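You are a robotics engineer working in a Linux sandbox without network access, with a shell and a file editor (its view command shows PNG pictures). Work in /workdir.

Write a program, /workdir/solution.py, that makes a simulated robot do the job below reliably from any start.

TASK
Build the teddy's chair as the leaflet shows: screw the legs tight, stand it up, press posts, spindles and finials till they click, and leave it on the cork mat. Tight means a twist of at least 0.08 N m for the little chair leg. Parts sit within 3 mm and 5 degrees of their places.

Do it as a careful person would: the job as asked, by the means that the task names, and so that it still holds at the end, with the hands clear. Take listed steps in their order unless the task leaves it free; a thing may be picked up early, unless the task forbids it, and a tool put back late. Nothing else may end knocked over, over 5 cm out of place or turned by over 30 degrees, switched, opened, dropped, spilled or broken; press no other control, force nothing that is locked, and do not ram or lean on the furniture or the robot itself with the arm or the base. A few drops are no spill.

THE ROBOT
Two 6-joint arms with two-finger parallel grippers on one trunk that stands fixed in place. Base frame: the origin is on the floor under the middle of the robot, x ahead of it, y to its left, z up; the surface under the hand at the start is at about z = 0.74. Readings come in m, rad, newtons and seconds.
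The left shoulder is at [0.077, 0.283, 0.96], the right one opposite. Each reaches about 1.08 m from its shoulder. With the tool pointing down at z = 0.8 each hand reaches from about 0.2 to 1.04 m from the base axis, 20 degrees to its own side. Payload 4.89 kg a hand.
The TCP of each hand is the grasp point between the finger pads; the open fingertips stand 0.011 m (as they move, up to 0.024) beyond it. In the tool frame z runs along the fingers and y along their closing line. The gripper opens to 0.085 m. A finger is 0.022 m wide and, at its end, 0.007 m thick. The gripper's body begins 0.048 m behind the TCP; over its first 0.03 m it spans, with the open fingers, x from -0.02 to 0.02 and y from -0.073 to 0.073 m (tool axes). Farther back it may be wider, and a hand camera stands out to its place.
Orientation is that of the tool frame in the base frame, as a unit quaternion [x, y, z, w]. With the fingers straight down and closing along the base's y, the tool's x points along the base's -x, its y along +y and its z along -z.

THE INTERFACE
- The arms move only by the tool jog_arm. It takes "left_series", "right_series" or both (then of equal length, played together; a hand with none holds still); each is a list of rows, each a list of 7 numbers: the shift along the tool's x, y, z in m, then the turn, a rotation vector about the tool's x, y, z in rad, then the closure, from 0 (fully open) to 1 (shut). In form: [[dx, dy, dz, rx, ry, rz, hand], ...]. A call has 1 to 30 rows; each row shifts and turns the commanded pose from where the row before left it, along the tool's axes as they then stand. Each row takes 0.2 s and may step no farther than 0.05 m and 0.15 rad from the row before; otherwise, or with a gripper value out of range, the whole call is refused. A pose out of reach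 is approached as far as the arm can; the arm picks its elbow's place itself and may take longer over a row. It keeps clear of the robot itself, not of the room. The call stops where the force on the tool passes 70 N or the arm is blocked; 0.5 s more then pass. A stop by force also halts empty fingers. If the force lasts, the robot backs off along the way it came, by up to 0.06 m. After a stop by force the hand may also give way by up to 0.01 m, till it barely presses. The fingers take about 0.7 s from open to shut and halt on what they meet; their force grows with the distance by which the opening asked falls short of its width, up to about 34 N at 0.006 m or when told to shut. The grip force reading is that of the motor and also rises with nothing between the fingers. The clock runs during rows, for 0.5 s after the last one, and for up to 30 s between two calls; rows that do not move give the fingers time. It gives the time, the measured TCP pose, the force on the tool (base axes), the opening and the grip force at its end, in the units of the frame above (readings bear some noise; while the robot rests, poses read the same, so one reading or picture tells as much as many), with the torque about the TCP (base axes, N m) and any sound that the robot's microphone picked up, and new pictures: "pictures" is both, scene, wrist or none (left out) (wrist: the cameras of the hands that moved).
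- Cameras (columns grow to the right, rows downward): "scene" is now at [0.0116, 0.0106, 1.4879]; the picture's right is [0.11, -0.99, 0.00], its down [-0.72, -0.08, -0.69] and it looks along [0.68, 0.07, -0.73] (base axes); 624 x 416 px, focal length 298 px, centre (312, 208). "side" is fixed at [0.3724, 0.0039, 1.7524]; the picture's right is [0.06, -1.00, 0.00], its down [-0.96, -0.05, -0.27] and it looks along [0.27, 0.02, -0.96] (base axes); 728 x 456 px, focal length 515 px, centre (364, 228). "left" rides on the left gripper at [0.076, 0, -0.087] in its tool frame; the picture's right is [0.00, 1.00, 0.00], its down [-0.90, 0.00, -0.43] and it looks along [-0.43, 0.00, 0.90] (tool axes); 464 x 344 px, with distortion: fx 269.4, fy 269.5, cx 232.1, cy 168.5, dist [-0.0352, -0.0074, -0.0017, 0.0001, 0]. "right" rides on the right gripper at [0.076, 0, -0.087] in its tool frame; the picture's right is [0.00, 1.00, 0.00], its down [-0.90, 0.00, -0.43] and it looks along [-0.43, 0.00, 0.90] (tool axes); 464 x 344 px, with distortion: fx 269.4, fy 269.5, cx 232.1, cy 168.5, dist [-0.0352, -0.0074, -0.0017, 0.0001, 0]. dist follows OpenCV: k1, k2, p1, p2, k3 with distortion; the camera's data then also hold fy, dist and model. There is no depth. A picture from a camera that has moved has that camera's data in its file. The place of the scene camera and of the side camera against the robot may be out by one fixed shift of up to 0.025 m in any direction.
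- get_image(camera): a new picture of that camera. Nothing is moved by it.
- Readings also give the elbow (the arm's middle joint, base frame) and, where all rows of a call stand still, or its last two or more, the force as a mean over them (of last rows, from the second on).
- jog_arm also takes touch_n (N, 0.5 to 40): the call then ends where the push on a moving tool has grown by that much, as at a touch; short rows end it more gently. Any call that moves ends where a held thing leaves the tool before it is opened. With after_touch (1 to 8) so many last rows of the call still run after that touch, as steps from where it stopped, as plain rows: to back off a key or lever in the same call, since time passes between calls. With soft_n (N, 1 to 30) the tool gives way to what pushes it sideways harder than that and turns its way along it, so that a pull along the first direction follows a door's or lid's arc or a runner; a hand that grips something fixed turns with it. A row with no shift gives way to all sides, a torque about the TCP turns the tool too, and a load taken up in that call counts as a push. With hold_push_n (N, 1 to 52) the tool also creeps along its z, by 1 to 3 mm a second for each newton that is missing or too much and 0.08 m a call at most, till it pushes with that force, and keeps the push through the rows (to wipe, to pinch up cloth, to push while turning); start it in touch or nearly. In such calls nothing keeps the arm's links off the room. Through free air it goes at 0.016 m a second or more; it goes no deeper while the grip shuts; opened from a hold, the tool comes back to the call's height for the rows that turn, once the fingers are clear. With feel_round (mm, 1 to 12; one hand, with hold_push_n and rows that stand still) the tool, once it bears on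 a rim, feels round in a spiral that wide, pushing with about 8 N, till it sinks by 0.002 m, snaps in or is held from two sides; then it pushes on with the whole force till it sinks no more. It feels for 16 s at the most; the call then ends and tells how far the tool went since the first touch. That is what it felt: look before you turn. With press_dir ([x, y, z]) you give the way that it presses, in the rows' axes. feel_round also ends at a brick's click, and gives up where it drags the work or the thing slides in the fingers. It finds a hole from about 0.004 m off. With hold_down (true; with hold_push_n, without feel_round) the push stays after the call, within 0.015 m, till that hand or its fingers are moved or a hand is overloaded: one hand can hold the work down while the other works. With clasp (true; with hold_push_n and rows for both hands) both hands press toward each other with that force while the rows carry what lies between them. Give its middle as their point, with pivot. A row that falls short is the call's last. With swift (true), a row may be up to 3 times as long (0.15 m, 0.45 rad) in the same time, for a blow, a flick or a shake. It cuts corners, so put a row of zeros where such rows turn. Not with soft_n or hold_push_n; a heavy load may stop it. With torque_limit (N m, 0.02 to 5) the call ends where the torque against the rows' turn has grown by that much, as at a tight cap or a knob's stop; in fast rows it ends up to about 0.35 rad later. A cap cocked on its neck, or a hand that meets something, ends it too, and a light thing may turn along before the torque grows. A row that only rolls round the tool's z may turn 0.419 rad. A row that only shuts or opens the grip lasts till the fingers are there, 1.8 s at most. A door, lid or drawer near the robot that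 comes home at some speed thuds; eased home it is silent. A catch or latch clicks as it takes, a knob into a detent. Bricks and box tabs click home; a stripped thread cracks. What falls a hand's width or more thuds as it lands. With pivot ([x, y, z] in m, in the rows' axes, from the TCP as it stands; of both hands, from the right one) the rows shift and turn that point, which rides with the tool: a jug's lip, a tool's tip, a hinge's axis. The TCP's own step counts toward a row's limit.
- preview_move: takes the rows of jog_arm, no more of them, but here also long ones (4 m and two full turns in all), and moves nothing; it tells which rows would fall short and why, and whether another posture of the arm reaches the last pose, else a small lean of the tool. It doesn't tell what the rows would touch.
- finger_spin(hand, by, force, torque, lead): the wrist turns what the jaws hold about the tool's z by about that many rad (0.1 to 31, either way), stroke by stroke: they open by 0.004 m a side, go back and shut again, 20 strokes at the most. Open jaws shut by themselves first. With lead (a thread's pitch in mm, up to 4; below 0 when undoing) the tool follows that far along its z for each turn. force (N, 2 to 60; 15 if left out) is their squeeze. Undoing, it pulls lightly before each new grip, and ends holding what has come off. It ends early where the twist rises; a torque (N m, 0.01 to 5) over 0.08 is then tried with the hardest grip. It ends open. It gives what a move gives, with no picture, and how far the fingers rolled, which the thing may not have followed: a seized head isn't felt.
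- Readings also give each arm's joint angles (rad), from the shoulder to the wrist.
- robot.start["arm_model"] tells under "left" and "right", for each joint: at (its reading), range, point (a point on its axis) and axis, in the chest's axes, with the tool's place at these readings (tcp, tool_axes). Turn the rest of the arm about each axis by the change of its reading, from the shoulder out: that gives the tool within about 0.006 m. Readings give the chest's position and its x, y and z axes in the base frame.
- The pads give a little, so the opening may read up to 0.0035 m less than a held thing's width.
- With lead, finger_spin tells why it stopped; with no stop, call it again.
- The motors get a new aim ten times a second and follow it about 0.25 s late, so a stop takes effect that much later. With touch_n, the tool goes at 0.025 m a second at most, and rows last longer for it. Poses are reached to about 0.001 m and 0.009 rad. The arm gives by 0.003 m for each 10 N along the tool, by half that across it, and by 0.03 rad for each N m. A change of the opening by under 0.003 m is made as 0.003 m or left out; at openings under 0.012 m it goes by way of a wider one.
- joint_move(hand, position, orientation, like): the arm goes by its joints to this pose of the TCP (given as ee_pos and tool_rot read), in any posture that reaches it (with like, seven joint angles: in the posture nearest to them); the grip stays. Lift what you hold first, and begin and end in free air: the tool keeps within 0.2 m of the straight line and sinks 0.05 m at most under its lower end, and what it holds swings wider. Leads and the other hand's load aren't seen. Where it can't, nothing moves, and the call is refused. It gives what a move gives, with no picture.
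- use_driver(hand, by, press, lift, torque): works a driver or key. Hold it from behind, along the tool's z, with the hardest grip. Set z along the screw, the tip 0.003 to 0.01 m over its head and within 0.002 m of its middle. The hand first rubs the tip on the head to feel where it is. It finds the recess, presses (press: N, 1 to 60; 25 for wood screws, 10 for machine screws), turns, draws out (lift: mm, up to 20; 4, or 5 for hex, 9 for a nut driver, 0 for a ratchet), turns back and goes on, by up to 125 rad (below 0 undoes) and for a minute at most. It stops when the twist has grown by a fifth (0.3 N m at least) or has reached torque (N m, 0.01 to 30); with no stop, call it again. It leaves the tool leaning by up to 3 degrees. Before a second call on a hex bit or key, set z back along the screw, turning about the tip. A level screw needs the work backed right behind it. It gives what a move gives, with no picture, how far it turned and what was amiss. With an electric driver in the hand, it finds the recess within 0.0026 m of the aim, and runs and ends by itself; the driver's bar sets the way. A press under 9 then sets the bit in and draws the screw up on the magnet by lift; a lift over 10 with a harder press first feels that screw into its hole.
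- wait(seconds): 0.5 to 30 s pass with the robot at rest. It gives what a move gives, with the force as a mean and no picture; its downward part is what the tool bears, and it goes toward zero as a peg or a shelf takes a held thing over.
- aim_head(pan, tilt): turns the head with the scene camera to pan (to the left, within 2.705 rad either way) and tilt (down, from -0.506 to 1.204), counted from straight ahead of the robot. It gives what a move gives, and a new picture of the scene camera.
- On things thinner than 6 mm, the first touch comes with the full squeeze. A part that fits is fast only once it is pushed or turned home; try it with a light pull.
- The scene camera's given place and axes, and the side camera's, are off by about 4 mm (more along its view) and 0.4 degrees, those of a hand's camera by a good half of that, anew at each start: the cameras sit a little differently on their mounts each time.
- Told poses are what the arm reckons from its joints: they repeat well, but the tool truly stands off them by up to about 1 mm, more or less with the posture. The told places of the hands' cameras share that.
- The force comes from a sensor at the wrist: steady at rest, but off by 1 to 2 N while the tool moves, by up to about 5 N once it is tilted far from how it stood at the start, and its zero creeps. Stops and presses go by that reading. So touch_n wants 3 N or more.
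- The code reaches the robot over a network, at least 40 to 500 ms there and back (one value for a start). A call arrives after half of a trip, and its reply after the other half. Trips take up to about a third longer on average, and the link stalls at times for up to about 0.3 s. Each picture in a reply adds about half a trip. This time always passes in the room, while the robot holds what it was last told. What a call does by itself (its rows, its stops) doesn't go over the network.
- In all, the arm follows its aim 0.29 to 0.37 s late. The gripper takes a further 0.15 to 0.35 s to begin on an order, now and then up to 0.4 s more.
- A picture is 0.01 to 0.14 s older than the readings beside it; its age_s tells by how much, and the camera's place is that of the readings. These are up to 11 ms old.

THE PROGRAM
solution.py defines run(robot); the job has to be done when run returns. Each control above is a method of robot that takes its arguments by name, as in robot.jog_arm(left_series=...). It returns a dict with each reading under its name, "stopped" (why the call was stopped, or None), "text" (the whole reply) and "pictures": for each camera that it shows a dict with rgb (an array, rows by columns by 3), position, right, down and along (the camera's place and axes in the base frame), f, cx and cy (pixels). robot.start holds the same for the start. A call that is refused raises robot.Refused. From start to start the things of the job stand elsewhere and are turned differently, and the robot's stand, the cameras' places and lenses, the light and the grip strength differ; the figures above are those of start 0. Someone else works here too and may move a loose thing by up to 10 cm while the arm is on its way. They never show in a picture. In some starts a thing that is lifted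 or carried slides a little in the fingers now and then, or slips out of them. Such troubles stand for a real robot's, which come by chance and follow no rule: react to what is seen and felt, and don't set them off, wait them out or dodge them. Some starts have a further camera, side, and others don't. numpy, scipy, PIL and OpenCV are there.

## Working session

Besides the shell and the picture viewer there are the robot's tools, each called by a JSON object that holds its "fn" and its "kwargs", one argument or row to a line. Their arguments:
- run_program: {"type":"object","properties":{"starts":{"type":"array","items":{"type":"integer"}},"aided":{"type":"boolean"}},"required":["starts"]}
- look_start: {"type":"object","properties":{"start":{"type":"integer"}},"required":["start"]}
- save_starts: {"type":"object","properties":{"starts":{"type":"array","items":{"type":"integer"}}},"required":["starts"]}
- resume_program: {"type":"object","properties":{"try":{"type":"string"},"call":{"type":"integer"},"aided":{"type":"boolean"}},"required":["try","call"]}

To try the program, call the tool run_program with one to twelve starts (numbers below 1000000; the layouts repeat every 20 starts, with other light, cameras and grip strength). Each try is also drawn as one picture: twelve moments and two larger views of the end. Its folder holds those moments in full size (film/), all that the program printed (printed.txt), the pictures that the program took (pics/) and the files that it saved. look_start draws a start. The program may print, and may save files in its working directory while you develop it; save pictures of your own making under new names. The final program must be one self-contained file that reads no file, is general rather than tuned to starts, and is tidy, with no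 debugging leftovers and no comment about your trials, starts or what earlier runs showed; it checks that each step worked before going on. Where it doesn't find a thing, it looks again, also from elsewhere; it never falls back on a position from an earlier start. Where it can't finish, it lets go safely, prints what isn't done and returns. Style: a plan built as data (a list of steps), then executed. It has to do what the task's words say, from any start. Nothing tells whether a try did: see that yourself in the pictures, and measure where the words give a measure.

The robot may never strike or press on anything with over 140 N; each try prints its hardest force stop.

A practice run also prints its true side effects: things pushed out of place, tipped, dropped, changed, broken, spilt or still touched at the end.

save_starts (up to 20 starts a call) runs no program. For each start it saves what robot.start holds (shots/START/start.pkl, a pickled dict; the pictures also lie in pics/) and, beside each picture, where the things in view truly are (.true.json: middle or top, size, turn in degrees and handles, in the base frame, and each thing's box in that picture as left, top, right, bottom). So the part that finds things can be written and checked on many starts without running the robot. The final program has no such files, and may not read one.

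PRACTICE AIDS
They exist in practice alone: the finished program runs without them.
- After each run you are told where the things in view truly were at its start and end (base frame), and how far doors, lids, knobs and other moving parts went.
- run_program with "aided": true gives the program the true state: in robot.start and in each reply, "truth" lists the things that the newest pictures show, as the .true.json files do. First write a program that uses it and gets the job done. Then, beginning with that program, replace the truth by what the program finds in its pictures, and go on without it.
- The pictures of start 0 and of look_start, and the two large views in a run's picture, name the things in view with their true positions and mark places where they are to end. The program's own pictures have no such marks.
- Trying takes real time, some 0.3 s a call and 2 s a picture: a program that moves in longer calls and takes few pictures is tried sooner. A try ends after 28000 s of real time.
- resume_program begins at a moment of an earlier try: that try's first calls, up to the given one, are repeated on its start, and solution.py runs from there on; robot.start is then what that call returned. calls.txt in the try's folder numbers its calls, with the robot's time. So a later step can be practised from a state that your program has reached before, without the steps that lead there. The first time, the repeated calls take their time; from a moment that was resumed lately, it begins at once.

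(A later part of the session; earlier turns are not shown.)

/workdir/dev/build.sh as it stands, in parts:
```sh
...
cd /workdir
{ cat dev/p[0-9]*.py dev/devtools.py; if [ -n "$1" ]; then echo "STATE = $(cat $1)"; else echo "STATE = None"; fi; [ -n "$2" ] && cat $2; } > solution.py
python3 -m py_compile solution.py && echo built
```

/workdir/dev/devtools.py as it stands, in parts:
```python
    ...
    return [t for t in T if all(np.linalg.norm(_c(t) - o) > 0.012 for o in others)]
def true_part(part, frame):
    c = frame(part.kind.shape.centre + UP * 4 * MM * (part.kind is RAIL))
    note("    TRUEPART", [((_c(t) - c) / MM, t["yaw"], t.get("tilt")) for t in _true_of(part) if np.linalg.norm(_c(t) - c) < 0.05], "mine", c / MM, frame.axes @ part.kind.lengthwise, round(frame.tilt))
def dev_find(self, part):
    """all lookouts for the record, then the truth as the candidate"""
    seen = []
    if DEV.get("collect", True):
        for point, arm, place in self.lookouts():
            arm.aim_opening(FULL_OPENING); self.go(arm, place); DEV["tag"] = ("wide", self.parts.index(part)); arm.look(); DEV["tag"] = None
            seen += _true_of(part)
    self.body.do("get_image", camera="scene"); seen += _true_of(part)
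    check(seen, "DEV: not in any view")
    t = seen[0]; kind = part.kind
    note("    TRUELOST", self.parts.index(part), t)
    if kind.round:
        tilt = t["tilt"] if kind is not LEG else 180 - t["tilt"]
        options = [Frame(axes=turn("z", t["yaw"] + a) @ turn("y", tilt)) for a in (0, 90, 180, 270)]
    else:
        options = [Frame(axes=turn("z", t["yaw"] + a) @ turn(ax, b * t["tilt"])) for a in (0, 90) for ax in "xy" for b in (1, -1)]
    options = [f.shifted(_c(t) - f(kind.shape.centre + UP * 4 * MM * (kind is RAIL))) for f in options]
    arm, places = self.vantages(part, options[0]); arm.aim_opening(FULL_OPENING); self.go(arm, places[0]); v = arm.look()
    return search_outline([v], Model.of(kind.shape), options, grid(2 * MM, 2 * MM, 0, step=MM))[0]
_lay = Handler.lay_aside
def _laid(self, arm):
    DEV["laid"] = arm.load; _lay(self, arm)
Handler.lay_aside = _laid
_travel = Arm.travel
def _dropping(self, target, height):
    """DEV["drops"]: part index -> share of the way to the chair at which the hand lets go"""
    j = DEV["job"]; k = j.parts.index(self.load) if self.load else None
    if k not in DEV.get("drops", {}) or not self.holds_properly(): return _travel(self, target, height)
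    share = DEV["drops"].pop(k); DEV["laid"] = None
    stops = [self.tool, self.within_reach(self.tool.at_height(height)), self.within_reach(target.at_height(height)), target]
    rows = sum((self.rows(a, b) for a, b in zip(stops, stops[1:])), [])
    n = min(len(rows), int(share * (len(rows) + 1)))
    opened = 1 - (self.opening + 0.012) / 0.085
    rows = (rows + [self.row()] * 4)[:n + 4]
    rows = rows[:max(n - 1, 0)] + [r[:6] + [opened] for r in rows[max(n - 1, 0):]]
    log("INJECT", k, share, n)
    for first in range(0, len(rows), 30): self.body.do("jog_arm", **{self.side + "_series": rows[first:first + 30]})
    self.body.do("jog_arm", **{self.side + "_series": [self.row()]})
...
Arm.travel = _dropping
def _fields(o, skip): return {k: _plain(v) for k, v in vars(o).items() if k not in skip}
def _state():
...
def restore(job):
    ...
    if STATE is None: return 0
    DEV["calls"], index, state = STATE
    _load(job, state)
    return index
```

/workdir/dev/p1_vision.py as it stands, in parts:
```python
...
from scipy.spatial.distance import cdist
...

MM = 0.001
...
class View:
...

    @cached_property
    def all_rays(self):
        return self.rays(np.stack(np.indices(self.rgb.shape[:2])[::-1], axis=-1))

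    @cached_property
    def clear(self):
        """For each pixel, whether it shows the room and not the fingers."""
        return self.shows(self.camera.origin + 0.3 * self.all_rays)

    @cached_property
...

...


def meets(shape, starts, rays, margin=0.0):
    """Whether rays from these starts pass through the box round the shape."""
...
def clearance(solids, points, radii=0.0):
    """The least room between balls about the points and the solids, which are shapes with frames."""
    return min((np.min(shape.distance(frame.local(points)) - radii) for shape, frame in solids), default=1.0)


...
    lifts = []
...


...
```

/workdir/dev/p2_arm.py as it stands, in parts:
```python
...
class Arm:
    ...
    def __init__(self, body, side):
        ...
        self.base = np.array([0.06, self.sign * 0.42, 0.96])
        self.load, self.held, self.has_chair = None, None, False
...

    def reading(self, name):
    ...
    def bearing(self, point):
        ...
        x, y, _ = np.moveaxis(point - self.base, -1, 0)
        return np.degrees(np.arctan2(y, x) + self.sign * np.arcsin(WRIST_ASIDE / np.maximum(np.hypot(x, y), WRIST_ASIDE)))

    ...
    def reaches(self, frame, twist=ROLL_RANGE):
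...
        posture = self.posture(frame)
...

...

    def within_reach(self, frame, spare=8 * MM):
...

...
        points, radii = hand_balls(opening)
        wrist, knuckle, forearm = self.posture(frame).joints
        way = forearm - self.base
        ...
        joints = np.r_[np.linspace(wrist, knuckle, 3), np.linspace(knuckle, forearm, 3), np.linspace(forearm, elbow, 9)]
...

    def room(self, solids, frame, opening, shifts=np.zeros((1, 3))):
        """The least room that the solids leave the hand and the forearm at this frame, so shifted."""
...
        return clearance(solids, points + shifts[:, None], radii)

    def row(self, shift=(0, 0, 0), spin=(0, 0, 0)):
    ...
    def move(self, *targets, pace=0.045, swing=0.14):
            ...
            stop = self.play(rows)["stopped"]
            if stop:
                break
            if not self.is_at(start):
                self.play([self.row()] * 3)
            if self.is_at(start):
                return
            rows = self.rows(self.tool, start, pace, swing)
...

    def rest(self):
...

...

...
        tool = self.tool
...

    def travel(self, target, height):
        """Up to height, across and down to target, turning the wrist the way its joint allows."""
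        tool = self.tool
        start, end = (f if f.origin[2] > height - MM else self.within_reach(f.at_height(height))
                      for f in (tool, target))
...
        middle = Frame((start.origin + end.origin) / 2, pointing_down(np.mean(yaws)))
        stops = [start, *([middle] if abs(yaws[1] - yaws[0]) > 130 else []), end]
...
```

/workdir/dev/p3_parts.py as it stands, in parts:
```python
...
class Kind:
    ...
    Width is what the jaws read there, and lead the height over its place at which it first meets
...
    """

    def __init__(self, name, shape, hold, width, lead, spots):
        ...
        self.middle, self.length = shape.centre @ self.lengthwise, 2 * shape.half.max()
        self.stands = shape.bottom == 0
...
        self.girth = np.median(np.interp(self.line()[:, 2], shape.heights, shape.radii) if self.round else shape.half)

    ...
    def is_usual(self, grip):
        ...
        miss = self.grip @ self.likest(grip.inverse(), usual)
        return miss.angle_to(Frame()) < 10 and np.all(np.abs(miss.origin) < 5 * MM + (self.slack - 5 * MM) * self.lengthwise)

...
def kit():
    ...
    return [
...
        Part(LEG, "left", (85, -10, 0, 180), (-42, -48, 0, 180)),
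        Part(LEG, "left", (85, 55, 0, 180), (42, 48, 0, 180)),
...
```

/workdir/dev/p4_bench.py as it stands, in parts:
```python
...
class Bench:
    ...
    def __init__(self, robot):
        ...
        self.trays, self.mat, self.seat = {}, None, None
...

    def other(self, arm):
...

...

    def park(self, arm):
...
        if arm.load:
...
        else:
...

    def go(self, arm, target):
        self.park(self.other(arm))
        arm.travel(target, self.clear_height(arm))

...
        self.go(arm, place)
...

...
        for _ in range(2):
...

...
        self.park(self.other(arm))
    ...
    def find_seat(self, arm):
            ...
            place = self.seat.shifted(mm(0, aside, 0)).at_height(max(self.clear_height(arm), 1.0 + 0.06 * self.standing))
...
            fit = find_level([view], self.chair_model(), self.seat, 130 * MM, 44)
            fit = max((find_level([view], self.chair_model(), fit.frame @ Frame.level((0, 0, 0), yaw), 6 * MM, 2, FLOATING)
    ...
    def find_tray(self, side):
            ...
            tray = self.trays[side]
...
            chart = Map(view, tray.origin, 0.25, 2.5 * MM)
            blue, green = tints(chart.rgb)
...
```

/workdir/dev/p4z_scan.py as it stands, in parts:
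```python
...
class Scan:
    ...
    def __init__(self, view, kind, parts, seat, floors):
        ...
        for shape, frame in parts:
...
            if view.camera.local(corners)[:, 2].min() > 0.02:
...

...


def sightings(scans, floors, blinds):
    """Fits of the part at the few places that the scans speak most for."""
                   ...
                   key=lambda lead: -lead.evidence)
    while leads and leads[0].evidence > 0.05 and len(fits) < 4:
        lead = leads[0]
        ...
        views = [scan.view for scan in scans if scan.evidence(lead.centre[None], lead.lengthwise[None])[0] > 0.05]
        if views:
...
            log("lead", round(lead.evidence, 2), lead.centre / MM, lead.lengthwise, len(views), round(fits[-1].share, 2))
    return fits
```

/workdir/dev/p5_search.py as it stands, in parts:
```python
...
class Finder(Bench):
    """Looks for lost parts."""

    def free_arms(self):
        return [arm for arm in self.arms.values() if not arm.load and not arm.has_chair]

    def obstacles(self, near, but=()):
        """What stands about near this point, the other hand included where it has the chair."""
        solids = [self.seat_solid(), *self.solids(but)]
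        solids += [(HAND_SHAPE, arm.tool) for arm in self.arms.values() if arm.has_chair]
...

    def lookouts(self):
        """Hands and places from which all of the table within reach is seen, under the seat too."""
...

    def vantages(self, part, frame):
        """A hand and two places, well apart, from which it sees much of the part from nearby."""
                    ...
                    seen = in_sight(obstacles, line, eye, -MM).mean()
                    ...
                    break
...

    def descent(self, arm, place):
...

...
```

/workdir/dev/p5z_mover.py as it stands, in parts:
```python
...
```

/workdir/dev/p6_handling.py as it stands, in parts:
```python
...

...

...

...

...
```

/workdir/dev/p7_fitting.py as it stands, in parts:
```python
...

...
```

View /workdir/tmp/o.png

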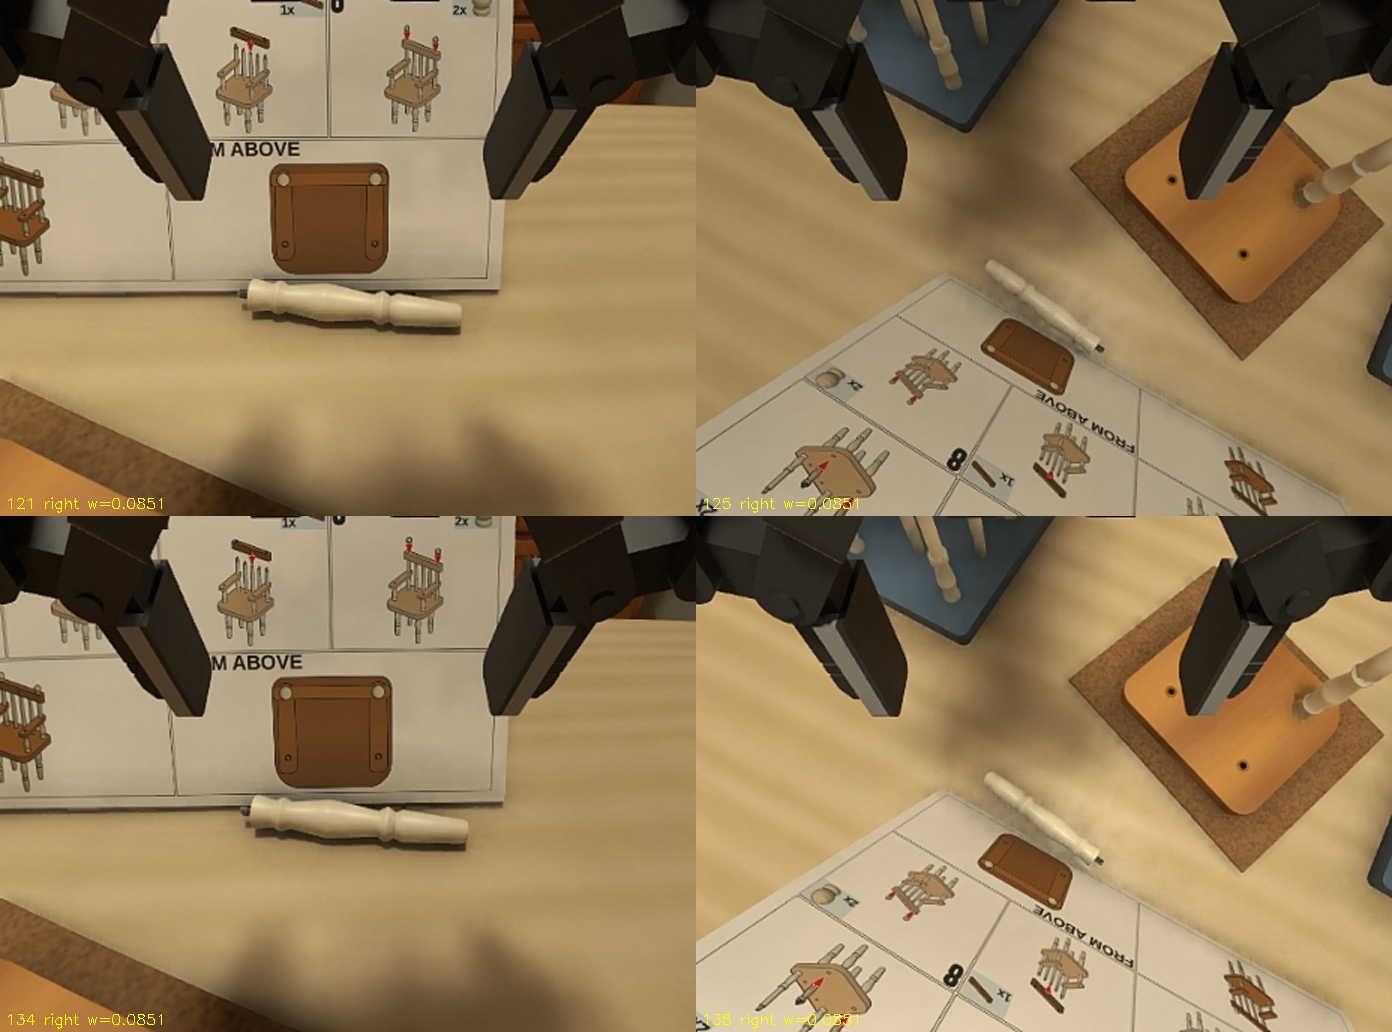

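```bash
cd /workdir && python3 - <<'E'
import re
def sub(path, old, new, count=1):
    s=open(path).read(); assert s.count(old)>=1, (path, old[:60]); open(path,'w').write(s.replace(old,new,count))

# ---- p1
p='dev/p1_vision.py'
sub(p,'from scipy.spatial.transform import Rotation\n','from scipy.spatial.transform import Rotation, Slerp\n')
sub(p,'''    def edge_field(self, scale):
        """For each pixel a complex number: up to 1 at a clear edge, at twice its normal's angle."""
        logs = cv2.GaussianBlur(np.log(self.rgb + 16), (0, 0), 0.8 * scale)
        slope = (np.gradient(logs, axis=1) + 1j * np.gradient(logs, axis=0)) * scale
        field = np.sum(slope ** 2, axis=-1) / (np.sum(np.abs(slope) ** 2, axis=-1) + 0.03 ** 2) * self.clear
        real, imaginary = (cv2.GaussianBlur(part, (0, 0), 0.7 * scale) for part in (field.real, field.imag))
        return real + 1j * imaginary

    @cached_property
    def edges(self):
        return self.edge_field(1)
''','''    @cached_property
    def edges(self):
        """For each pixel a complex number: up to 1 at a clear edge, at twice its normal's angle."""
        logs = cv2.GaussianBlur(np.log(self.rgb + 16), (0, 0), 0.8)
        slope = np.gradient(logs, axis=1) + 1j * np.gradient(logs, axis=0)
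        field = np.sum(slope ** 2, axis=-1) / (np.sum(np.abs(slope) ** 2, axis=-1) + 0.03 ** 2) * self.clear
        real, imaginary = (cv2.GaussianBlur(part, (0, 0), 0.7) for part in (field.real, field.imag))
        return real + 1j * imaginary
''')
sub(p,'''def meets(shape, starts, rays, margin=0.0):''','''def box_corners(shape, frame, margin=0.0):
    return frame(shape.centre + np.array(list(itertools.product((-1, 1), repeat=3))) * (shape.half + margin))


def meets(shape, starts, rays, margin=0.0):''')
sub(p,'''for shape, frame in solids), default=1.0)
''','''for shape, frame in solids), default=1.0)


def lift_needed(solids, points, radii):
    """For each row of points, how far balls about them must rise to pass over the solids."""
    lifts = []
    for shape, frame in solids:
        heights = box_corners(shape, frame)[:, 2]
        beside = shape.distance(frame.local(points * [1, 1, 0] + UP * heights.mean()))
        lifts.append(np.where(beside < radii, heights.max() + radii - points[..., 2], -np.inf))
    return np.max(lifts, axis=(0, 2))
''')

# ---- p2
p='dev/p2_arm.py'
sub(p,'''        self.load, self.held, self.has_chair = None, None, False
''','''        self.load, self.held, self.has_chair = None, None, False
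        self.dead_ends = []
''')
sub(p,'np.arcsin(WRIST_ASIDE / np.hypot(x, y))','np.arcsin(WRIST_ASIDE / np.maximum(np.hypot(x, y), WRIST_ASIDE))')
sub(p,'''        posture = self.posture(frame)
        return abs(posture.twist) < twist and posture.spare > 8 * MM
''','''        """Whether the arm gets there, leaving out poses like those at which it was held up before."""
        posture = self.posture(frame)
        return (abs(posture.twist) < twist and posture.spare > 8 * MM
                and not any(end.at_height(frame.origin[2]).distance_to(frame) < 25 * MM and end.angle_to(frame) < 25
                            for end in self.dead_ends))

    def crossing(self, point):
        """How far the point lies beyond the middle, on the other arm's side."""
        return max(0.0, -self.sign * point[1] - 50 * MM)
''')
sub(p,'''    def room(self, solids, frame, opening, shifts=np.zeros((1, 3))):
        """The least room that the solids leave the hand and the forearm at this frame, so shifted."""
        points, radii = hand_balls(opening)
''','''    def balls(self, frame, opening):
        """Middles and radii of balls that cover the hand and the forearm with the tool at this frame."""
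        points, radii = hand_balls(opening)
''')
sub(p,'''        points, radii = np.r_[frame(points), joints], np.r_[radii, [60 * MM] * len(joints)]
        return clearance(solids, points + shifts[:, None], radii)
''','''        return np.r_[frame(points), joints], np.r_[radii, [60 * MM] * len(joints)]

    def room(self, solids, frame, opening, shifts=np.zeros((1, 3))):
        """The least room that the solids leave the hand and the forearm at this frame, so shifted."""
        points, radii = self.balls(frame, opening)
        return clearance(solids, points + shifts[:, None], radii)
''')
sub(p,'''            check(not stop, f"the {self.side} arm met something: {stop}")
            if not self.is_at(start):
                self.play([self.row()] * 3)
            if self.is_at(start):
                return
            rows = self.rows(self.tool, start, pace, swing)
        raise Trouble(f"the {self.side} arm does not reach {start.origin.round(3)}")
''','''            if stop:
                break
            if not self.is_at(start):
                self.play([self.row()] * 3)
            if self.is_at(start):
                return
            rows = self.rows(self.tool, start, pace, swing)
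        self.dead_ends.append(start)
        raise Trouble(f"the {self.side} arm does not get to {start.origin.round(3)}: {stop or 'out of reach'}")
''')
sub(p,'''    def travel(self, target, height):
        """Up to height, across and down to target, turning the wrist the way its joint allows."""
        tool = self.tool
        start, end = (f if f.origin[2] > height - MM else self.within_reach(f.at_height(height))
                      for f in (tool, target))
        yaws = [self.bearing(f.origin) + self.posture(f).twist for f in (start, end)]
        middle''','''    def yaws(self, *frames):
        """The tool's yaws at these frames, counted the way that the last joint can turn."""
        return [self.bearing(frame.origin) + self.posture(frame).twist for frame in frames]

    def route(self, target, bow):
        """Frames 20 mm apart on a way to the target that is bowed away from the robot."""
        tool = self.tool
        turns = Slerp([0, 0.5, 1], Rotation.from_matrix(
            [tool.axes, pointing_down(np.mean(self.yaws(tool, target))), target.axes]))
        way = target.origin - tool.origin
        return [Frame(tool.origin + share * way + [bow * np.sin(np.pi * share), 0, 0], turns(share).as_matrix())
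                for share in np.linspace(0, 1, 3 + int((np.hypot(*way[:2]) + abs(bow)) / (20 * MM)))]

    def travel(self, target, height):
        """Up to height, across and down to target, turning the wrist the way its joint allows."""
        tool = self.tool
        start, end = (f if f.origin[2] > height - MM else self.within_reach(f.at_height(height))
                      for f in (tool, target))
        yaws = self.yaws(start, end)
        middle''')

# ---- p3
p='dev/p3_parts.py'
sub(p,'''        self.stands = shape.bottom == 0
''','''        self.stands = shape.bottom == 0
        self.slack = (22 if self.stands else 45) * MM
''')
sub(p,'''    the chair. Spots are places along its length to take it by when it lies.
''','''    the chair. Spots are places along its length to take it by when it lies. Slack is the room
    that is left under it in case it slides in the fingers.
''')
sub(p,'np.all(np.abs(miss.origin) < 5 * MM + 25 * MM * self.lengthwise)','np.all(np.abs(miss.origin) < 5 * MM + (self.slack - 5 * MM) * self.lengthwise)')
sub(p,'''        Part(LEG, "left", (20, 55, 0, 180), (-42, 48, 0, 180)),
        Part(LEG, "left", (20, -10, 0, 180), (42, -48, 0, 180)),
''','''        Part(LEG, "left", (20, -10, 0, 180), (-42, 48, 0, 180)),
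        Part(LEG, "left", (20, 55, 0, 180), (42, -48, 0, 180)),
''')

# ---- p4
p='dev/p4_bench.py'
sub(p,'''        self.standing = False
''','''        self.standing, self.place = False, None
''')
sub(p,'''    def go(self, arm, target):
        if not self.other(arm).has_chair:
            self.park(self.other(arm))
        arm.travel(target, self.clear_height(arm))

    def park(self, arm):
        place = Frame([0.5, arm.sign * 0.5, PARKING_HEIGHT], pointing_down())
        if not arm.is_at(place):
            arm.travel(place, max(PARKING_HEIGHT, self.clear_height(arm) if self.seat else 0))
''','''    def spare_spot(self, arm):
        """A free place on the table, beside this hand's tray."""
        return (self.trays[arm.side] @ Frame(mm(-10, arm.sign * 180, 0))).at_height(TABLE)

    def park(self, arm):
        """Gets a hand out of the way; with a part in it, it stays over the table."""
        if arm.load:
            spot = self.spare_spot(arm).at_height(self.clear_height(arm)).origin
            place, height = arm.within_reach(Frame(spot, pointing_down(arm.bearing(spot)))), 0.0
        else:
            place, height = Frame([0.5, arm.sign * 0.5, PARKING_HEIGHT], pointing_down()), PARKING_HEIGHT
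        if not arm.has_chair and not arm.is_at(place):
            arm.travel(place, max(height, self.clear_height(arm) if self.seat else 0))

    def go(self, arm, target):
        self.park(self.other(arm))
        arm.travel(target, self.clear_height(arm))

    def look_from(self, arm, place):
        self.go(arm, place)
        return arm.look()

    def low_route(self, arm, target, bow):
        """A bowed way to the target on which the hand and its load just pass over everything."""
        kind, solids = arm.load.kind, [*self.floors(), self.seat_solid(), *self.solids([arm.load])]
        load, girth = arm.held(kind.line()), np.median(kind.shape.half) + 18 * MM
        stations = arm.route(target, bow)
        apart = np.abs(np.subtract.outer(*[np.arange(len(stations))] * 2))
        for _ in range(2):
            hands, radii = zip(*(arm.balls(station, arm.opening) for station in stations))
            loads = np.array([station(load) for station in stations]) - UP * (kind.slack - girth)
            heights = [station.origin[2] for station in stations] + lift_needed(
                solids, np.concatenate([hands, loads], axis=1), np.r_[radii[0] + 12 * MM, [girth] * len(load)])
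            heights[[0, -1]] = np.maximum(heights[[0, -1]], [arm.tool.origin[2], target.origin[2]])
            heights = np.max(heights - apart * 38 * MM, axis=1)
            stations = [arm.within_reach(station.at_height(height)) for station, height in zip(stations, heights)]
        return stations

    def carry(self, arm, target):
        """Takes the load there no higher than need be, so that it does not fall far if it slips."""
        self.park(self.other(arm))
        route = min((self.low_route(arm, target, bow) for bow in mm(0, 45, -45, 90)),
                    key=lambda stations: sum(station.origin[2] - TABLE - arm.load.kind.hold for station in stations))
        log("carry", len(route), [int(s.origin[2] / MM) for s in route], round((route[len(route) // 2].origin[0] - (route[0].origin[0] + route[-1].origin[0]) / 2) / MM))
        arm.move(*route, target)
''')
sub(p,'''            self.go(arm, arm.within_reach(Frame(place.origin, pointing_down(arm.bearing(place.origin)))))
            view = arm.look()
''','''            view = self.look_from(arm, arm.within_reach(Frame(place.origin, pointing_down(arm.bearing(place.origin)))))
''')
sub(p,'''            self.go(arm, arm.within_reach(Frame(tray(mm(0, aside, 240)), pointing_down(tray.yaw, -15))))
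            view = arm.look()
''','''            view = self.look_from(arm, arm.within_reach(Frame(tray(mm(0, aside, 240)), pointing_down(tray.yaw, -15))))
''')

# ---- p4z
p='dev/p4z_scan.py'
sub(p,'CORNERS = np.array(list(itertools.product((-1, 1), repeat=3)))\n','')
sub(p,'corners = frame(shape.centre + CORNERS * (shape.half + MM))','corners = box_corners(shape, frame, MM)')
sub(p,'''def sightings(scans''','''def varied_views(views, point, count=3):
    """A few of the views that show this point large and from different sides."""
    rays = {view: unit(point - view.camera.origin) for view in views}
    chosen = [min(views, key=lambda view: view.pixel_size(point))]
    while len(chosen) < min(count, len(views)):
        chosen.append(max(views, key=lambda view: min(np.linalg.norm(rays[view] - rays[other]) for other in chosen)
                          / view.pixel_size(point) ** 2))
    return chosen


def sightings(scans''')
sub(p,'''        views.sort(key=lambda view: view.pixel_size(lead.centre))
        if views:
            fits.append(fit_freely(views[:3], kind, kind.along(lead.centre, lead.lengthwise), blinds))
''','''        if views:
            frame = kind.along(lead.centre, lead.lengthwise)
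            fits.append(fit_freely(varied_views(views, lead.centre), kind, frame, blinds))
''')
sub(p,'len(fits) < 3','len(fits) < 4')
E
python3 dev/cases.py >/dev/null; time python3 tmp/s1.py 0 1 2 4 7 9 11 21 22
```

```text
0 leg 22s [(3.48, 8, 0.83, array([ 0.,  0., -0.])), (1.74, 7, 0.7, array([-9., -1., 15.])), (0.43, 3, 0.49, array([119.,  15.,  29.])), (0.36, 2, 0.74, array([148.,   6.,  14.]))]
1 short post 26s [(2.32, 6, 0.71, array([252., 185., -20.])), (1.41, 7, 0.86, array([ 0., -0.,  0.])), (1.41, 5, 0.67, array([296., 174.,  50.])), (1.05, 6, 0.55, array([254., 196., -23.]))]
2 armrest 20s [(1.65, 7, 0.9, array([ 0., -1., -3.]))]
4 leg 25s [(3.29, 8, 0.94, array([ 0.,  1., -1.])), (1.71, 7, 0.95, array([ 0.,  1., -1.])), (0.61, 5, 0.51, array([ 346., -285.,   -7.])), (0.28, 4, 0.59, array([ 351., -324.,  -17.]))]
7 leg 21s [(3.61, 8, 0.83, array([ 0., -0., -0.])), (0.7, 5, 0.59, array([408., -68.,  -6.])), (0.53, 4, 0.55, array([398., -15.,  -8.])), (0.52, 3, 0.64, array([521., -24.,  14.]))]
9 short post 26s [(2.29, 6, 0.82, array([ 0., -1.,  1.])), (1.59, 6, 0.72, array([265., 137.,  -8.])), (1.2, 4, 0.67, array([304., 157.,  64.])), (0.95, 6, 0.59, array([261., 151.,  -8.]))]
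11 leg 23s [(3.08, 9, 0.71, array([-0., -1.,  1.])), (1.0, 6, 0.61, array([11., -4., -0.])), (0.87, 5, 0.55, array([ 278., -245.,  -13.])), (0.74, 5, 0.52, array([-30.,  10.,   1.]))]
21 armrest 19s [(2.19, 5, 0.78, array([-0., -0., -0.]))]
22 spindle 28s [(2.27, 7, 0.78, array([ 2., -1., -2.])), (1.39, 5, 0.69, array([318.,  40.,   3.])), (0.92, 5, 0.67, array([357.,  46.,  76.])), (0.87, 6, 0.59, array([-28.,   9.,   2.]))]
real	3m31.761s
user	3m45.007s
sys	0m4.440s
```

```bash
cd /workdir && python3 - <<'E'
def sub(path, old, new, count=1):
    s=open(path).read(); assert s.count(old)>=1, (path, old[:60]); open(path,'w').write(s.replace(old,new,count))
def between(path, start, end, new):
    s=open(path).read(); a=s.index(start); b=s.index(end,a) if end else len(s); open(path,'w').write(s[:a]+new+s[b:])

# ---- p5
p='dev/p5_search.py'
between(p,'    def lookouts(self):','    def vantages','''    def lookouts(self, swing):
        """Hands and places from which all of the table within reach is seen, under the seat too."""
        places = []
        for arm in self.free_arms():
            seat, tray = (frame.at_height(TABLE).origin for frame in (self.seat, self.trays[arm.side]))
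            aside = mm(0, arm.sign, 0)
            for point, yaw, pitch in ((tray - 30 * aside, 0, -15), (seat + 60 * aside, -80, 5), (seat, -15, 12),
                                      (tray + 200 * aside, 0, -15), (tray + mm(240, 0, 0), 0, 10),
                                      (tray - 140 * aside - mm(90, 0, 0), 0, -15)):
                place = outlook(point, arm.sign * (yaw + swing), pitch, 0.46)
                place = arm.within_reach(place.at_height(max(place.origin[2], self.clear_height(arm))))
                if arm.reaches(place):
                    places.append((arm, place))
        return places

    def sockets(self, part):
        """The empty slots and holes that the part could have fallen into."""
        twins = [twin for twin in self.parts if twin.kind is part.kind]
        return ([self.trays[twin.tray] @ twin.slot for twin in twins if twin.fitted or twin.stray]
                + [self.seat @ twin.home.raised(3 * MM * (not part.kind.stands)) for twin in twins if not twin.fitted])

    def suspects(self, part):
        """Looks all over the table; gives the frames at which the part may be, the likeliest first."""
        if not self.chair_holder():
            self.find_seat(max(self.free_arms(), key=lambda arm: arm.sign * self.seat.origin[1]))
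        views = [self.look_about(arm, place) for arm, place in self.lookouts((0, -40, 40)[self.hunts % 3])]
        self.hunts += 1
        kind, seat, floors, others = part.kind, self.seat_solid(), self.floors(), self.solids([part])
        blinds = [seat, *others, *floors[2:]]
        fits = sightings([Scan(view, kind, others, seat, floors[1:]) for view in views], [seat, *floors], blinds)
        for socket in self.sockets(part):
            centre = socket(kind.shape.centre)
            showing = [view for view in views if view.shows(centre) and in_sight(blinds, centre, view.camera.origin, -MM)]
            if showing:
                fits.append(fit_outline(varied_views(showing, centre), Model.of(kind.shape, blinds), socket, range(3)))
        log("suspects", [(round(float(f.share), 2), round(float(self.credit(kind, f)), 2), (f.frame(kind.shape.centre) / MM).round()) for f in fits]); true_part(part, None)
        fits.sort(key=lambda fit: -self.credit(kind, fit))
        return [fit.frame for fit in fits[:4] if fit.share > 0.4]

    def credit(self, kind, fit):
        """How far a fit is to be believed: the leaflet's print and borders look somewhat like parts."""
        return fit.share - 0.15 * (clearance(self.leaflet(), fit.frame(kind.shape.centre)) < 25 * MM)

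''')
sub(p,'''                    options.append((seen ** 2 / distance, arm, place, np.cross(unit(eye - centre), lengthwise)))
''','''                    merit = seen ** 2 / (distance + 2 * arm.crossing(place.origin))
                    options.append((merit, arm, place, np.cross(unit(eye - centre), lengthwise)))
''')
sub(p,'''a hand and two''','''a hand and two''') if 0 else None
sub(p,'''        check(pairs, f"a {part.kind.name} lies out of reach")
        return max(pairs, key=lambda pair: pair[0])[1:]
''','''        return max(pairs, key=lambda pair: pair[0], default=(0, None, []))[1:]
''')
between(p,'    def look_closely',None,'''    def look_about(self, arm, place):
        arm.aim_opening(FULL_OPENING)
        return self.look_from(arm, place)

    def look_closely(self, part, frame):
        arm, places = self.vantages(part, frame)
        if not places:
            return Fit(frame, 0.0, ())
        views = [self.look_about(arm, place) for place in places]
        fit = fit_freely(views, part.kind, frame, self.obstacles(frame.origin, [part]) + self.floors()[2:])
        log("closely", arm.side, fit); true_part(part, fit.frame)
        return fit

    def search(self, part):
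        """Gives the frame of a part that has strayed."""
        kind = part.kind
        fits = [] if part.lost else [self.look_closely(part, part.stray)]
        if not fits or fits[0].share < 0.6:
            part.lost = True
            for frame in self.suspects(part):
                fits.append(self.look_closely(part, frame))
                if self.credit(kind, fits[-1]) > 0.62:
                    break
        fit = max(fits, key=lambda found: self.credit(kind, found), default=None)
        check(fit and self.credit(kind, fit) > 0.48, f"the {kind.name} is not to be found")
        frame = kind.likest(fit.frame, Frame())
        if kind.stands and frame.tilt < (8 if kind.round else 2.5):
            frame = Frame.level(frame(kind.shape.centre) - kind.shape.centre, frame.yaw)
        part.stray, part.lost = frame, False
        return frame
''')
sub(p,'''    """Looks for lost parts."""

''','''    """Looks for lost parts."""

    hunts = 0

    def chair_holder(self):
        return next((arm for arm in self.arms.values() if arm.has_chair), None)

''')

# ---- p5z
p='dev/p5z_mover.py'
sub(p,'''        self.go(arm, arm.within_reach((self.seat @ grip).raised(70 * MM)))
        check(self.follow_seat(arm, arm.look()), "the chair has moved")
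''','''        view = self.look_from(arm, arm.within_reach((self.seat @ grip).raised(70 * MM)))
        check(self.follow_seat(arm, view), "the chair has moved")
''')
sub(p,'"""Moves the chair as far from these points as there is room for; gives the hand that still has it."""','"""Moves the chair as far from these points as there is room for, and keeps hold of it."""')
sub(p,'''        self.carry_chair(arm, self.seat.shifted(shift))
        return arm
''','''        self.carry_chair(arm, self.seat.shifted(shift))

    def border(self, chair, shifts=np.zeros((1, 3))):
        """How far within the mat's edge the feet of the standing chair are, so shifted."""
        feet = self.mat.local(chair(LEG_HOLES) + shifts[:, None])[..., :2]
        return (MAT_SIZE / 2 - np.abs(feet)).min(axis=(1, 2))

    def is_in_place(self):
        return (self.seat.distance_to(self.place) < 30 * MM and self.seat.angle_to(self.place) < 15
                and self.border(self.seat)[0] > min(8 * MM, self.border(self.place)[0] - 4 * MM))

    def put_chair_back(self):
        """Returns the standing chair to its place on the mat, if it is off it and can be lifted."""
        arm = self.chair_holder()
        if not arm:
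            if not self.standing or self.is_in_place() or not self.handles():
                return
            arm = max(self.free_arms(), key=lambda arm: arm.sign * self.seat.origin[1])
            self.take_chair(arm, self.place)
        self.park(self.other(arm))
        self.carry_chair(arm, self.place)
        self.release_chair(arm)
''')

# ---- p6
p='dev/p6_handling.py'
sub(p,'''        for _ in range(10):
            arm = self.holder_of(part)
            if part.fitted or arm and arm.holds_properly():
''','''        for _ in range(14):
            arm = self.holder_of(part)
            if arm or part.fitted:
                self.put_chair_back()
            if part.fitted or arm and arm.holds_properly():
''')
sub(p,'''        self.go(arm, arm.within_reach(above))
        view = arm.look()
''','''        view = self.look_from(arm, arm.within_reach(above))
''')
between(p,'    def retrieve(self, part):','    def plan_grasp','''    def retrieve(self, part):
        """Finds a part that has strayed and takes it up as it lies, or else makes room for that."""
        frame = self.search(part)
        home, line = self.seat @ part.home, frame(part.kind.line())
        if (self.standing and np.abs(home.local(frame.origin) / [1, 1, 2]).max() < 2 * MM
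                and part.kind.likest(frame, home).angle_to(home) < 6):
            part.fitted = True
            return
        grasp = self.plan_grasp(part, frame)
        under = self.seat.local(line)
        by_chair = (self.standing and not self.chair_holder() and under[:, 2].mean() < -SEAT_THICKNESS
                    and SEAT_FACE.distance(under * [1, 1, 0]).min() < 60 * MM)
        twins = [twin for twin in self.parts if twin.kind is part.kind and not twin.fitted and not twin.stray]
        if grasp:
            self.take_up(part, frame, grasp)
        elif by_chair and self.handles():
            self.draw_chair_aside(line)
        elif by_chair and twins:
            part.slot, twins[0].slot, part.stray, twins[0].stray = twins[0].slot, part.slot, None, frame
        else:
            self.nudge(part, frame)

    def nudge(self, part, frame):
        """Pushes a part that no hand can take as it lies by one end, along itself and a little aside."""
        kind, line = part.kind, frame(part.kind.line())
        solids = self.obstacles(line[0], [part]) + self.floors()
        walls = [solid for solid in solids + self.leaflet()
                 if box_corners(*solid)[:, 2].max() > kind.extent(frame)[0] + 3 * MM]
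        front, options = min(tray.origin[0] for tray in self.trays.values()) - TRAY_SIZE[0] / 2, []
        for ends, side in itertools.product((line, line[::-1]), (1, -1)):
            ahead = unit((ends[-1] - ends[0]) * [1, 1, 0] + 1e-6 * side)
            aside = side * np.cross(UP, ahead)
            push = 60 * MM * ahead + 24 * MM * aside
            after = ends + 45 * MM * ahead + np.linspace(18 * MM, 0, len(ends))[:, None] * aside
            merit = (sum(min(clearance(walls, point), 30 * MM) for point in after[[0, 2, -1]])
                     + min(after[:, 0].min() - front, 0))
            for arm, way, pitch, roll, offset in itertools.product(self.free_arms(), (1, -1), (0, 25, -25), (0, 20),
                                                                   mm(0, 3, 6)):
                axes = pointing_down(np.degrees(np.arctan2(*way * ahead[1::-1])), pitch) @ turn("x", -roll * side * way)
                tip = ends[0] - 24 * MM * ahead + offset * aside + UP * (PAD * abs(axes[2, 0]) - 2.5 * MM)
                tool = Frame(tip + UP * 2 * MM * (roll > 0), axes).backed(FINGER_REACH)
                path = np.r_[np.linspace(0, 1, 5)[:, None] * push, self.descent(arm, tool)]
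                if arm.reaches(tool) and arm.reaches(tool.shifted(push)) and arm.room(solids, tool, 0.0, path) >= 0:
                    cost = offset + (abs(pitch) + roll) * 0.1 * MM + 0.1 * arm.crossing(tip)
                    options.append((merit - cost, arm, tool, push))
        check(options, f"the {kind.name} lies where no hand gets at it")
        _, arm, tool, push = max(options, key=lambda option: option[0])
        log("nudge", arm.side, tool, push / MM, len(options))
        arm.aim_opening(0.0)
        self.go(arm, tool.raised(45 * MM))
        arm.settle(tool.raised(45 * MM), tolerance=MM)
        if arm.creep_to(tool, touch=3.5, pace=2.5 * MM):
            arm.slide(UP * 2 * MM, 2 * MM)
        arm.slide(push, 4 * MM, touch_n=8)
        arm.slide(UP * 40 * MM - 0.1 * push, 10 * MM)
        part.lost = True
        for each in self.arms.values():
            each.dead_ends = [tool]

''')
sub(p,'''                                 + detour(kind, grip, width))
''','''                                 + arm.crossing(tool.origin) / 0.04 + detour(kind, grip, width))
''')
sub(p,'''        check(not arm.creep_to(entry), f"something is in the way of a {part.kind.name}")
        if arm.creep_to(tool, touch=3.5, pace=2 * MM):
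            check(arm.tool.distance_to(tool) < 4 * MM, f"something is in the way of a {part.kind.name}")
            arm.slide(UP * 1.5 * MM, 2 * MM)
        else:
            arm.settle(tool)
        width = arm.grip(0)
        log("grip", width, (arm.tool.origin - tool.origin) / MM)
        check(4 * MM < width < grasp.opening - 9 * MM, f"the hand did not get a good hold of a {part.kind.name}")
        arm.take_hold(part, frame, grasp.grip)
''','''        arm.dead_ends.append(tool)
        if arm.creep_to(entry) or arm.creep_to(tool, touch=3.5, pace=2 * MM):
            log("touched", (arm.tool.origin - tool.origin) / MM)
            check(arm.tool.distance_to(tool) < 5 * MM, f"something is in the way of the {part.kind.name}")
            arm.slide(UP * 1.5 * MM, 2 * MM)
        else:
            arm.settle(tool)
        width = arm.grip(0)
        log("grip", width, (arm.tool.origin - tool.origin) / MM)
        check(4 * MM < width < grasp.opening - 9 * MM, f"the hand did not get a good hold of the {part.kind.name}")
        arm.dead_ends.pop()
        arm.take_hold(part, frame, grasp.grip)
''')
sub(p,'''        spot = (self.trays[arm.side] @ Frame(mm(-10, arm.sign * 180, 0))).at_height(TABLE)
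''','''        spot = self.spare_spot(arm)
''')

# ---- p7
p='dev/p7_fitting.py'
between(p,'    def bring(self, part):','    def gauge','''    def bring(self, part):
        """Holds the part a little over its place, with both freshly seen; gives the force in free air."""
        arm, kind = self.arms[part.hand], part.kind
        for _ in range(2):
            self.carry(arm, arm.within_reach(self.tool_at_home(part).raised(kind.lead + kind.slack)))
            view = arm.look()
            if self.follow_seat(arm, view):
                break
        else:
            raise Trouble("the seat is not seen well enough")
        self.follow_load(arm, view)
        free, above = arm.reading("force")[2], self.tool_at_home(part).raised(kind.lead + 5 * MM)
        arm.move(arm.within_reach(above.raised(kind.slack - 8 * MM)), pace=0.02)
        if not arm.creep_to(above, touch=4, pace=2.5 * MM):
            arm.settle(above, arm.held.origin, 0.35 * MM if kind is LEG else 0.6 * MM, tries=8)
        return free

    def set_in(self, part, rest):
        """Brings the part and lowers it until it rests about so high over its place, or clicks."""
        arm, clicks = self.arms[part.hand], self.body.clicks
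        free = self.bring(part)
        home = self.tool_at_home(part).origin[2]

        def is_in():
            return self.body.clicks > clicks or touched and arm.tool.origin[2] < home + rest + 2.5 * MM

        touched = arm.reading("force")[2] > free + 4 or arm.lower_to(home - 3 * MM)
        log("touch", touched, (arm.tool.origin - self.tool_at_home(part).origin) / MM)
        if touched and not is_in() and arm.tool.origin[2] < home + part.kind.lead + 3 * MM:
            arm.play([arm.row()] * 6, hold_push_n=8, feel_round=3)
            log("felt", (arm.tool.origin - self.tool_at_home(part).origin) / MM)
        if not is_in():
            if part.kind.round:
                self.gauge(part)
            raise Trouble(f"the {part.kind.name} did not go in")
        return free

''')
sub(p,'''        if arm.lower_to(self.tool_at_home(part).origin[2] - 8 * MM):
''','''        if arm.lower_to(self.tool_at_home(part).origin[2] - 12 * MM):
''')
sub(p,'''        self.go(arm, arm.within_reach((self.seat @ grip).raised(85 * MM)))
        check(self.follow_seat(arm, arm.look()), "the seat has moved")
''','''        view = self.look_from(arm, arm.within_reach((self.seat @ grip).raised(85 * MM)))
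        check(self.follow_seat(arm, view), "the seat has moved")
''')
sub(p,'''            self.go(arm, arm.within_reach((self.seat @ top).raised(16 * MM)))
            check(self.follow_seat(arm, arm.look()), "the chair has moved")
''','''            view = self.look_from(arm, arm.within_reach((self.seat @ top).raised(16 * MM)))
            check(self.follow_seat(arm, view), "the chair has moved")
''')

# ---- p8
p='dev/p8_job.py'
between(p,'    def border(self','    def standing_place','')
sub(p,'''            chair = self.standing_place()
''','''            chair = self.place = self.standing_place()
''')
sub(p,'''def carry_out(job, step):
''','''def carry_out(job, step):
    for arm in job.arms.values():
        arm.dead_ends = []
''')

# ---- devtools
p='dev/devtools.py'
between(p,'def true_part(part, frame):','def _fields','''def true_part(part, frame):
    if "truth" not in DEV["job"].body.robot.start: return
    if frame is None:
        DEV["job"].body.do("get_image", camera="scene")
        T = _true_of(part) or DEV.get("seen", {}).get(part.kind.name, [])
        if T: note("    TRUELOST", DEV["job"].parts.index(part), T[0])
        return
    c = frame(part.kind.shape.centre + UP * 4 * MM * (part.kind is RAIL))
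    note("    TRUEPART", [((_c(t) - c) / MM, t["yaw"], t.get("tilt")) for t in _true_of(part) if np.linalg.norm(_c(t) - c) < 0.05], "mine", c / MM, frame.axes @ part.kind.lengthwise, round(frame.tilt))
_suspects, _about = Finder.suspects, Finder.look_about
def _tagged_suspects(self, part):
    DEV["hunting"], DEV["seen"] = part, {}
    try: return _suspects(self, part)
    finally: DEV["hunting"] = None
def _tagged_about(self, arm, place):
    part = DEV.get("hunting")
    DEV["tag"] = ("wide", self.parts.index(part)) if part else None
    try:
        v = _about(self, arm, place)
        if part and _true_of(part): DEV["seen"][part.kind.name] = _true_of(part)
        return v
    finally: DEV["tag"] = None
Finder.suspects, Finder.look_about = _tagged_suspects, _tagged_about
_carry, _move = Bench.carry, Arm.move
def _carrying(self, arm, target):
    DEV["carrying"] = arm
    try: _carry(self, arm, target)
    finally: DEV["carrying"] = None
def _dropping(self, *stops, **kw):
    """DEV["drops"]: part index -> share of the way to the chair at which the hand lets go"""
    j = DEV["job"]; k = j.parts.index(self.load) if self.load else None
    if DEV.get("carrying") is not self or k not in DEV.get("drops", {}): return _move(self, *stops, **kw)
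    share = DEV["drops"].pop(k)
    stops = [self.tool, *stops]
    rows = sum((self.rows(a, b) for a, b in zip(stops, stops[1:])), [])
    n = min(len(rows), int(share * (len(rows) + 1)))
    opened = 1 - (self.opening + 0.012) / 0.085
    rows = (rows + [self.row()] * 4)[:n + 4]
    rows = rows[:max(n - 1, 0)] + [r[:6] + [opened] for r in rows[max(n - 1, 0):]]
    log("INJECT", k, share, n)
    if len(rows) > 30: self.body.do("jog_arm", **{self.side + "_series": rows[:-20]}); rows = rows[-20:]
    self.body.do("jog_arm", **{self.side + "_series": rows})
    self.body.do("jog_arm", **{self.side + "_series": [self.row()[:6] + [opened]] * 4})
    self.body.do("jog_arm", **{self.side + "_series": [self.row()]})
    raise Trouble("DEV drop")
Bench.carry, Arm.move = _carrying, _dropping
_pick, _grip, _hold = Handler.pick, Arm.grip, Arm.take_hold
def _sliding_pick(self, part):
    """DEV["slides"]: part index -> mm by which the hand takes the rod too high"""
    DEV["slide"] = DEV.get("slides", {}).pop(self.parts.index(part), 0) * MM
    try: _pick(self, part)
    finally: DEV["slide"] = 0
def _sliding_grip(self, opening):
    if DEV.get("slide") and opening == 0:
        self.slide(UP * DEV["slide"], 0.01); log("INJECT slide", DEV["slide"])
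        _grip(self, 0); return next(p for p in DEV["job"].parts if not p.fitted).kind.width
    return _grip(self, opening)
def _sliding_hold(self, part, frame, grip):
    _hold(self, part, frame.raised(DEV.get("slide", 0)), grip)
Handler.pick, Arm.grip, Arm.take_hold = _sliding_pick, _sliding_grip, _sliding_hold
''')
sub(p,'''    DEV["calls"], index, state = STATE
    _load(job, state)
''','''    DEV["calls"], index, state = STATE
    _load(job, state)
    if job.standing and job.place is None: job.place = job.seat
''')
E
bash dev/build.sh
```

```text
built
```

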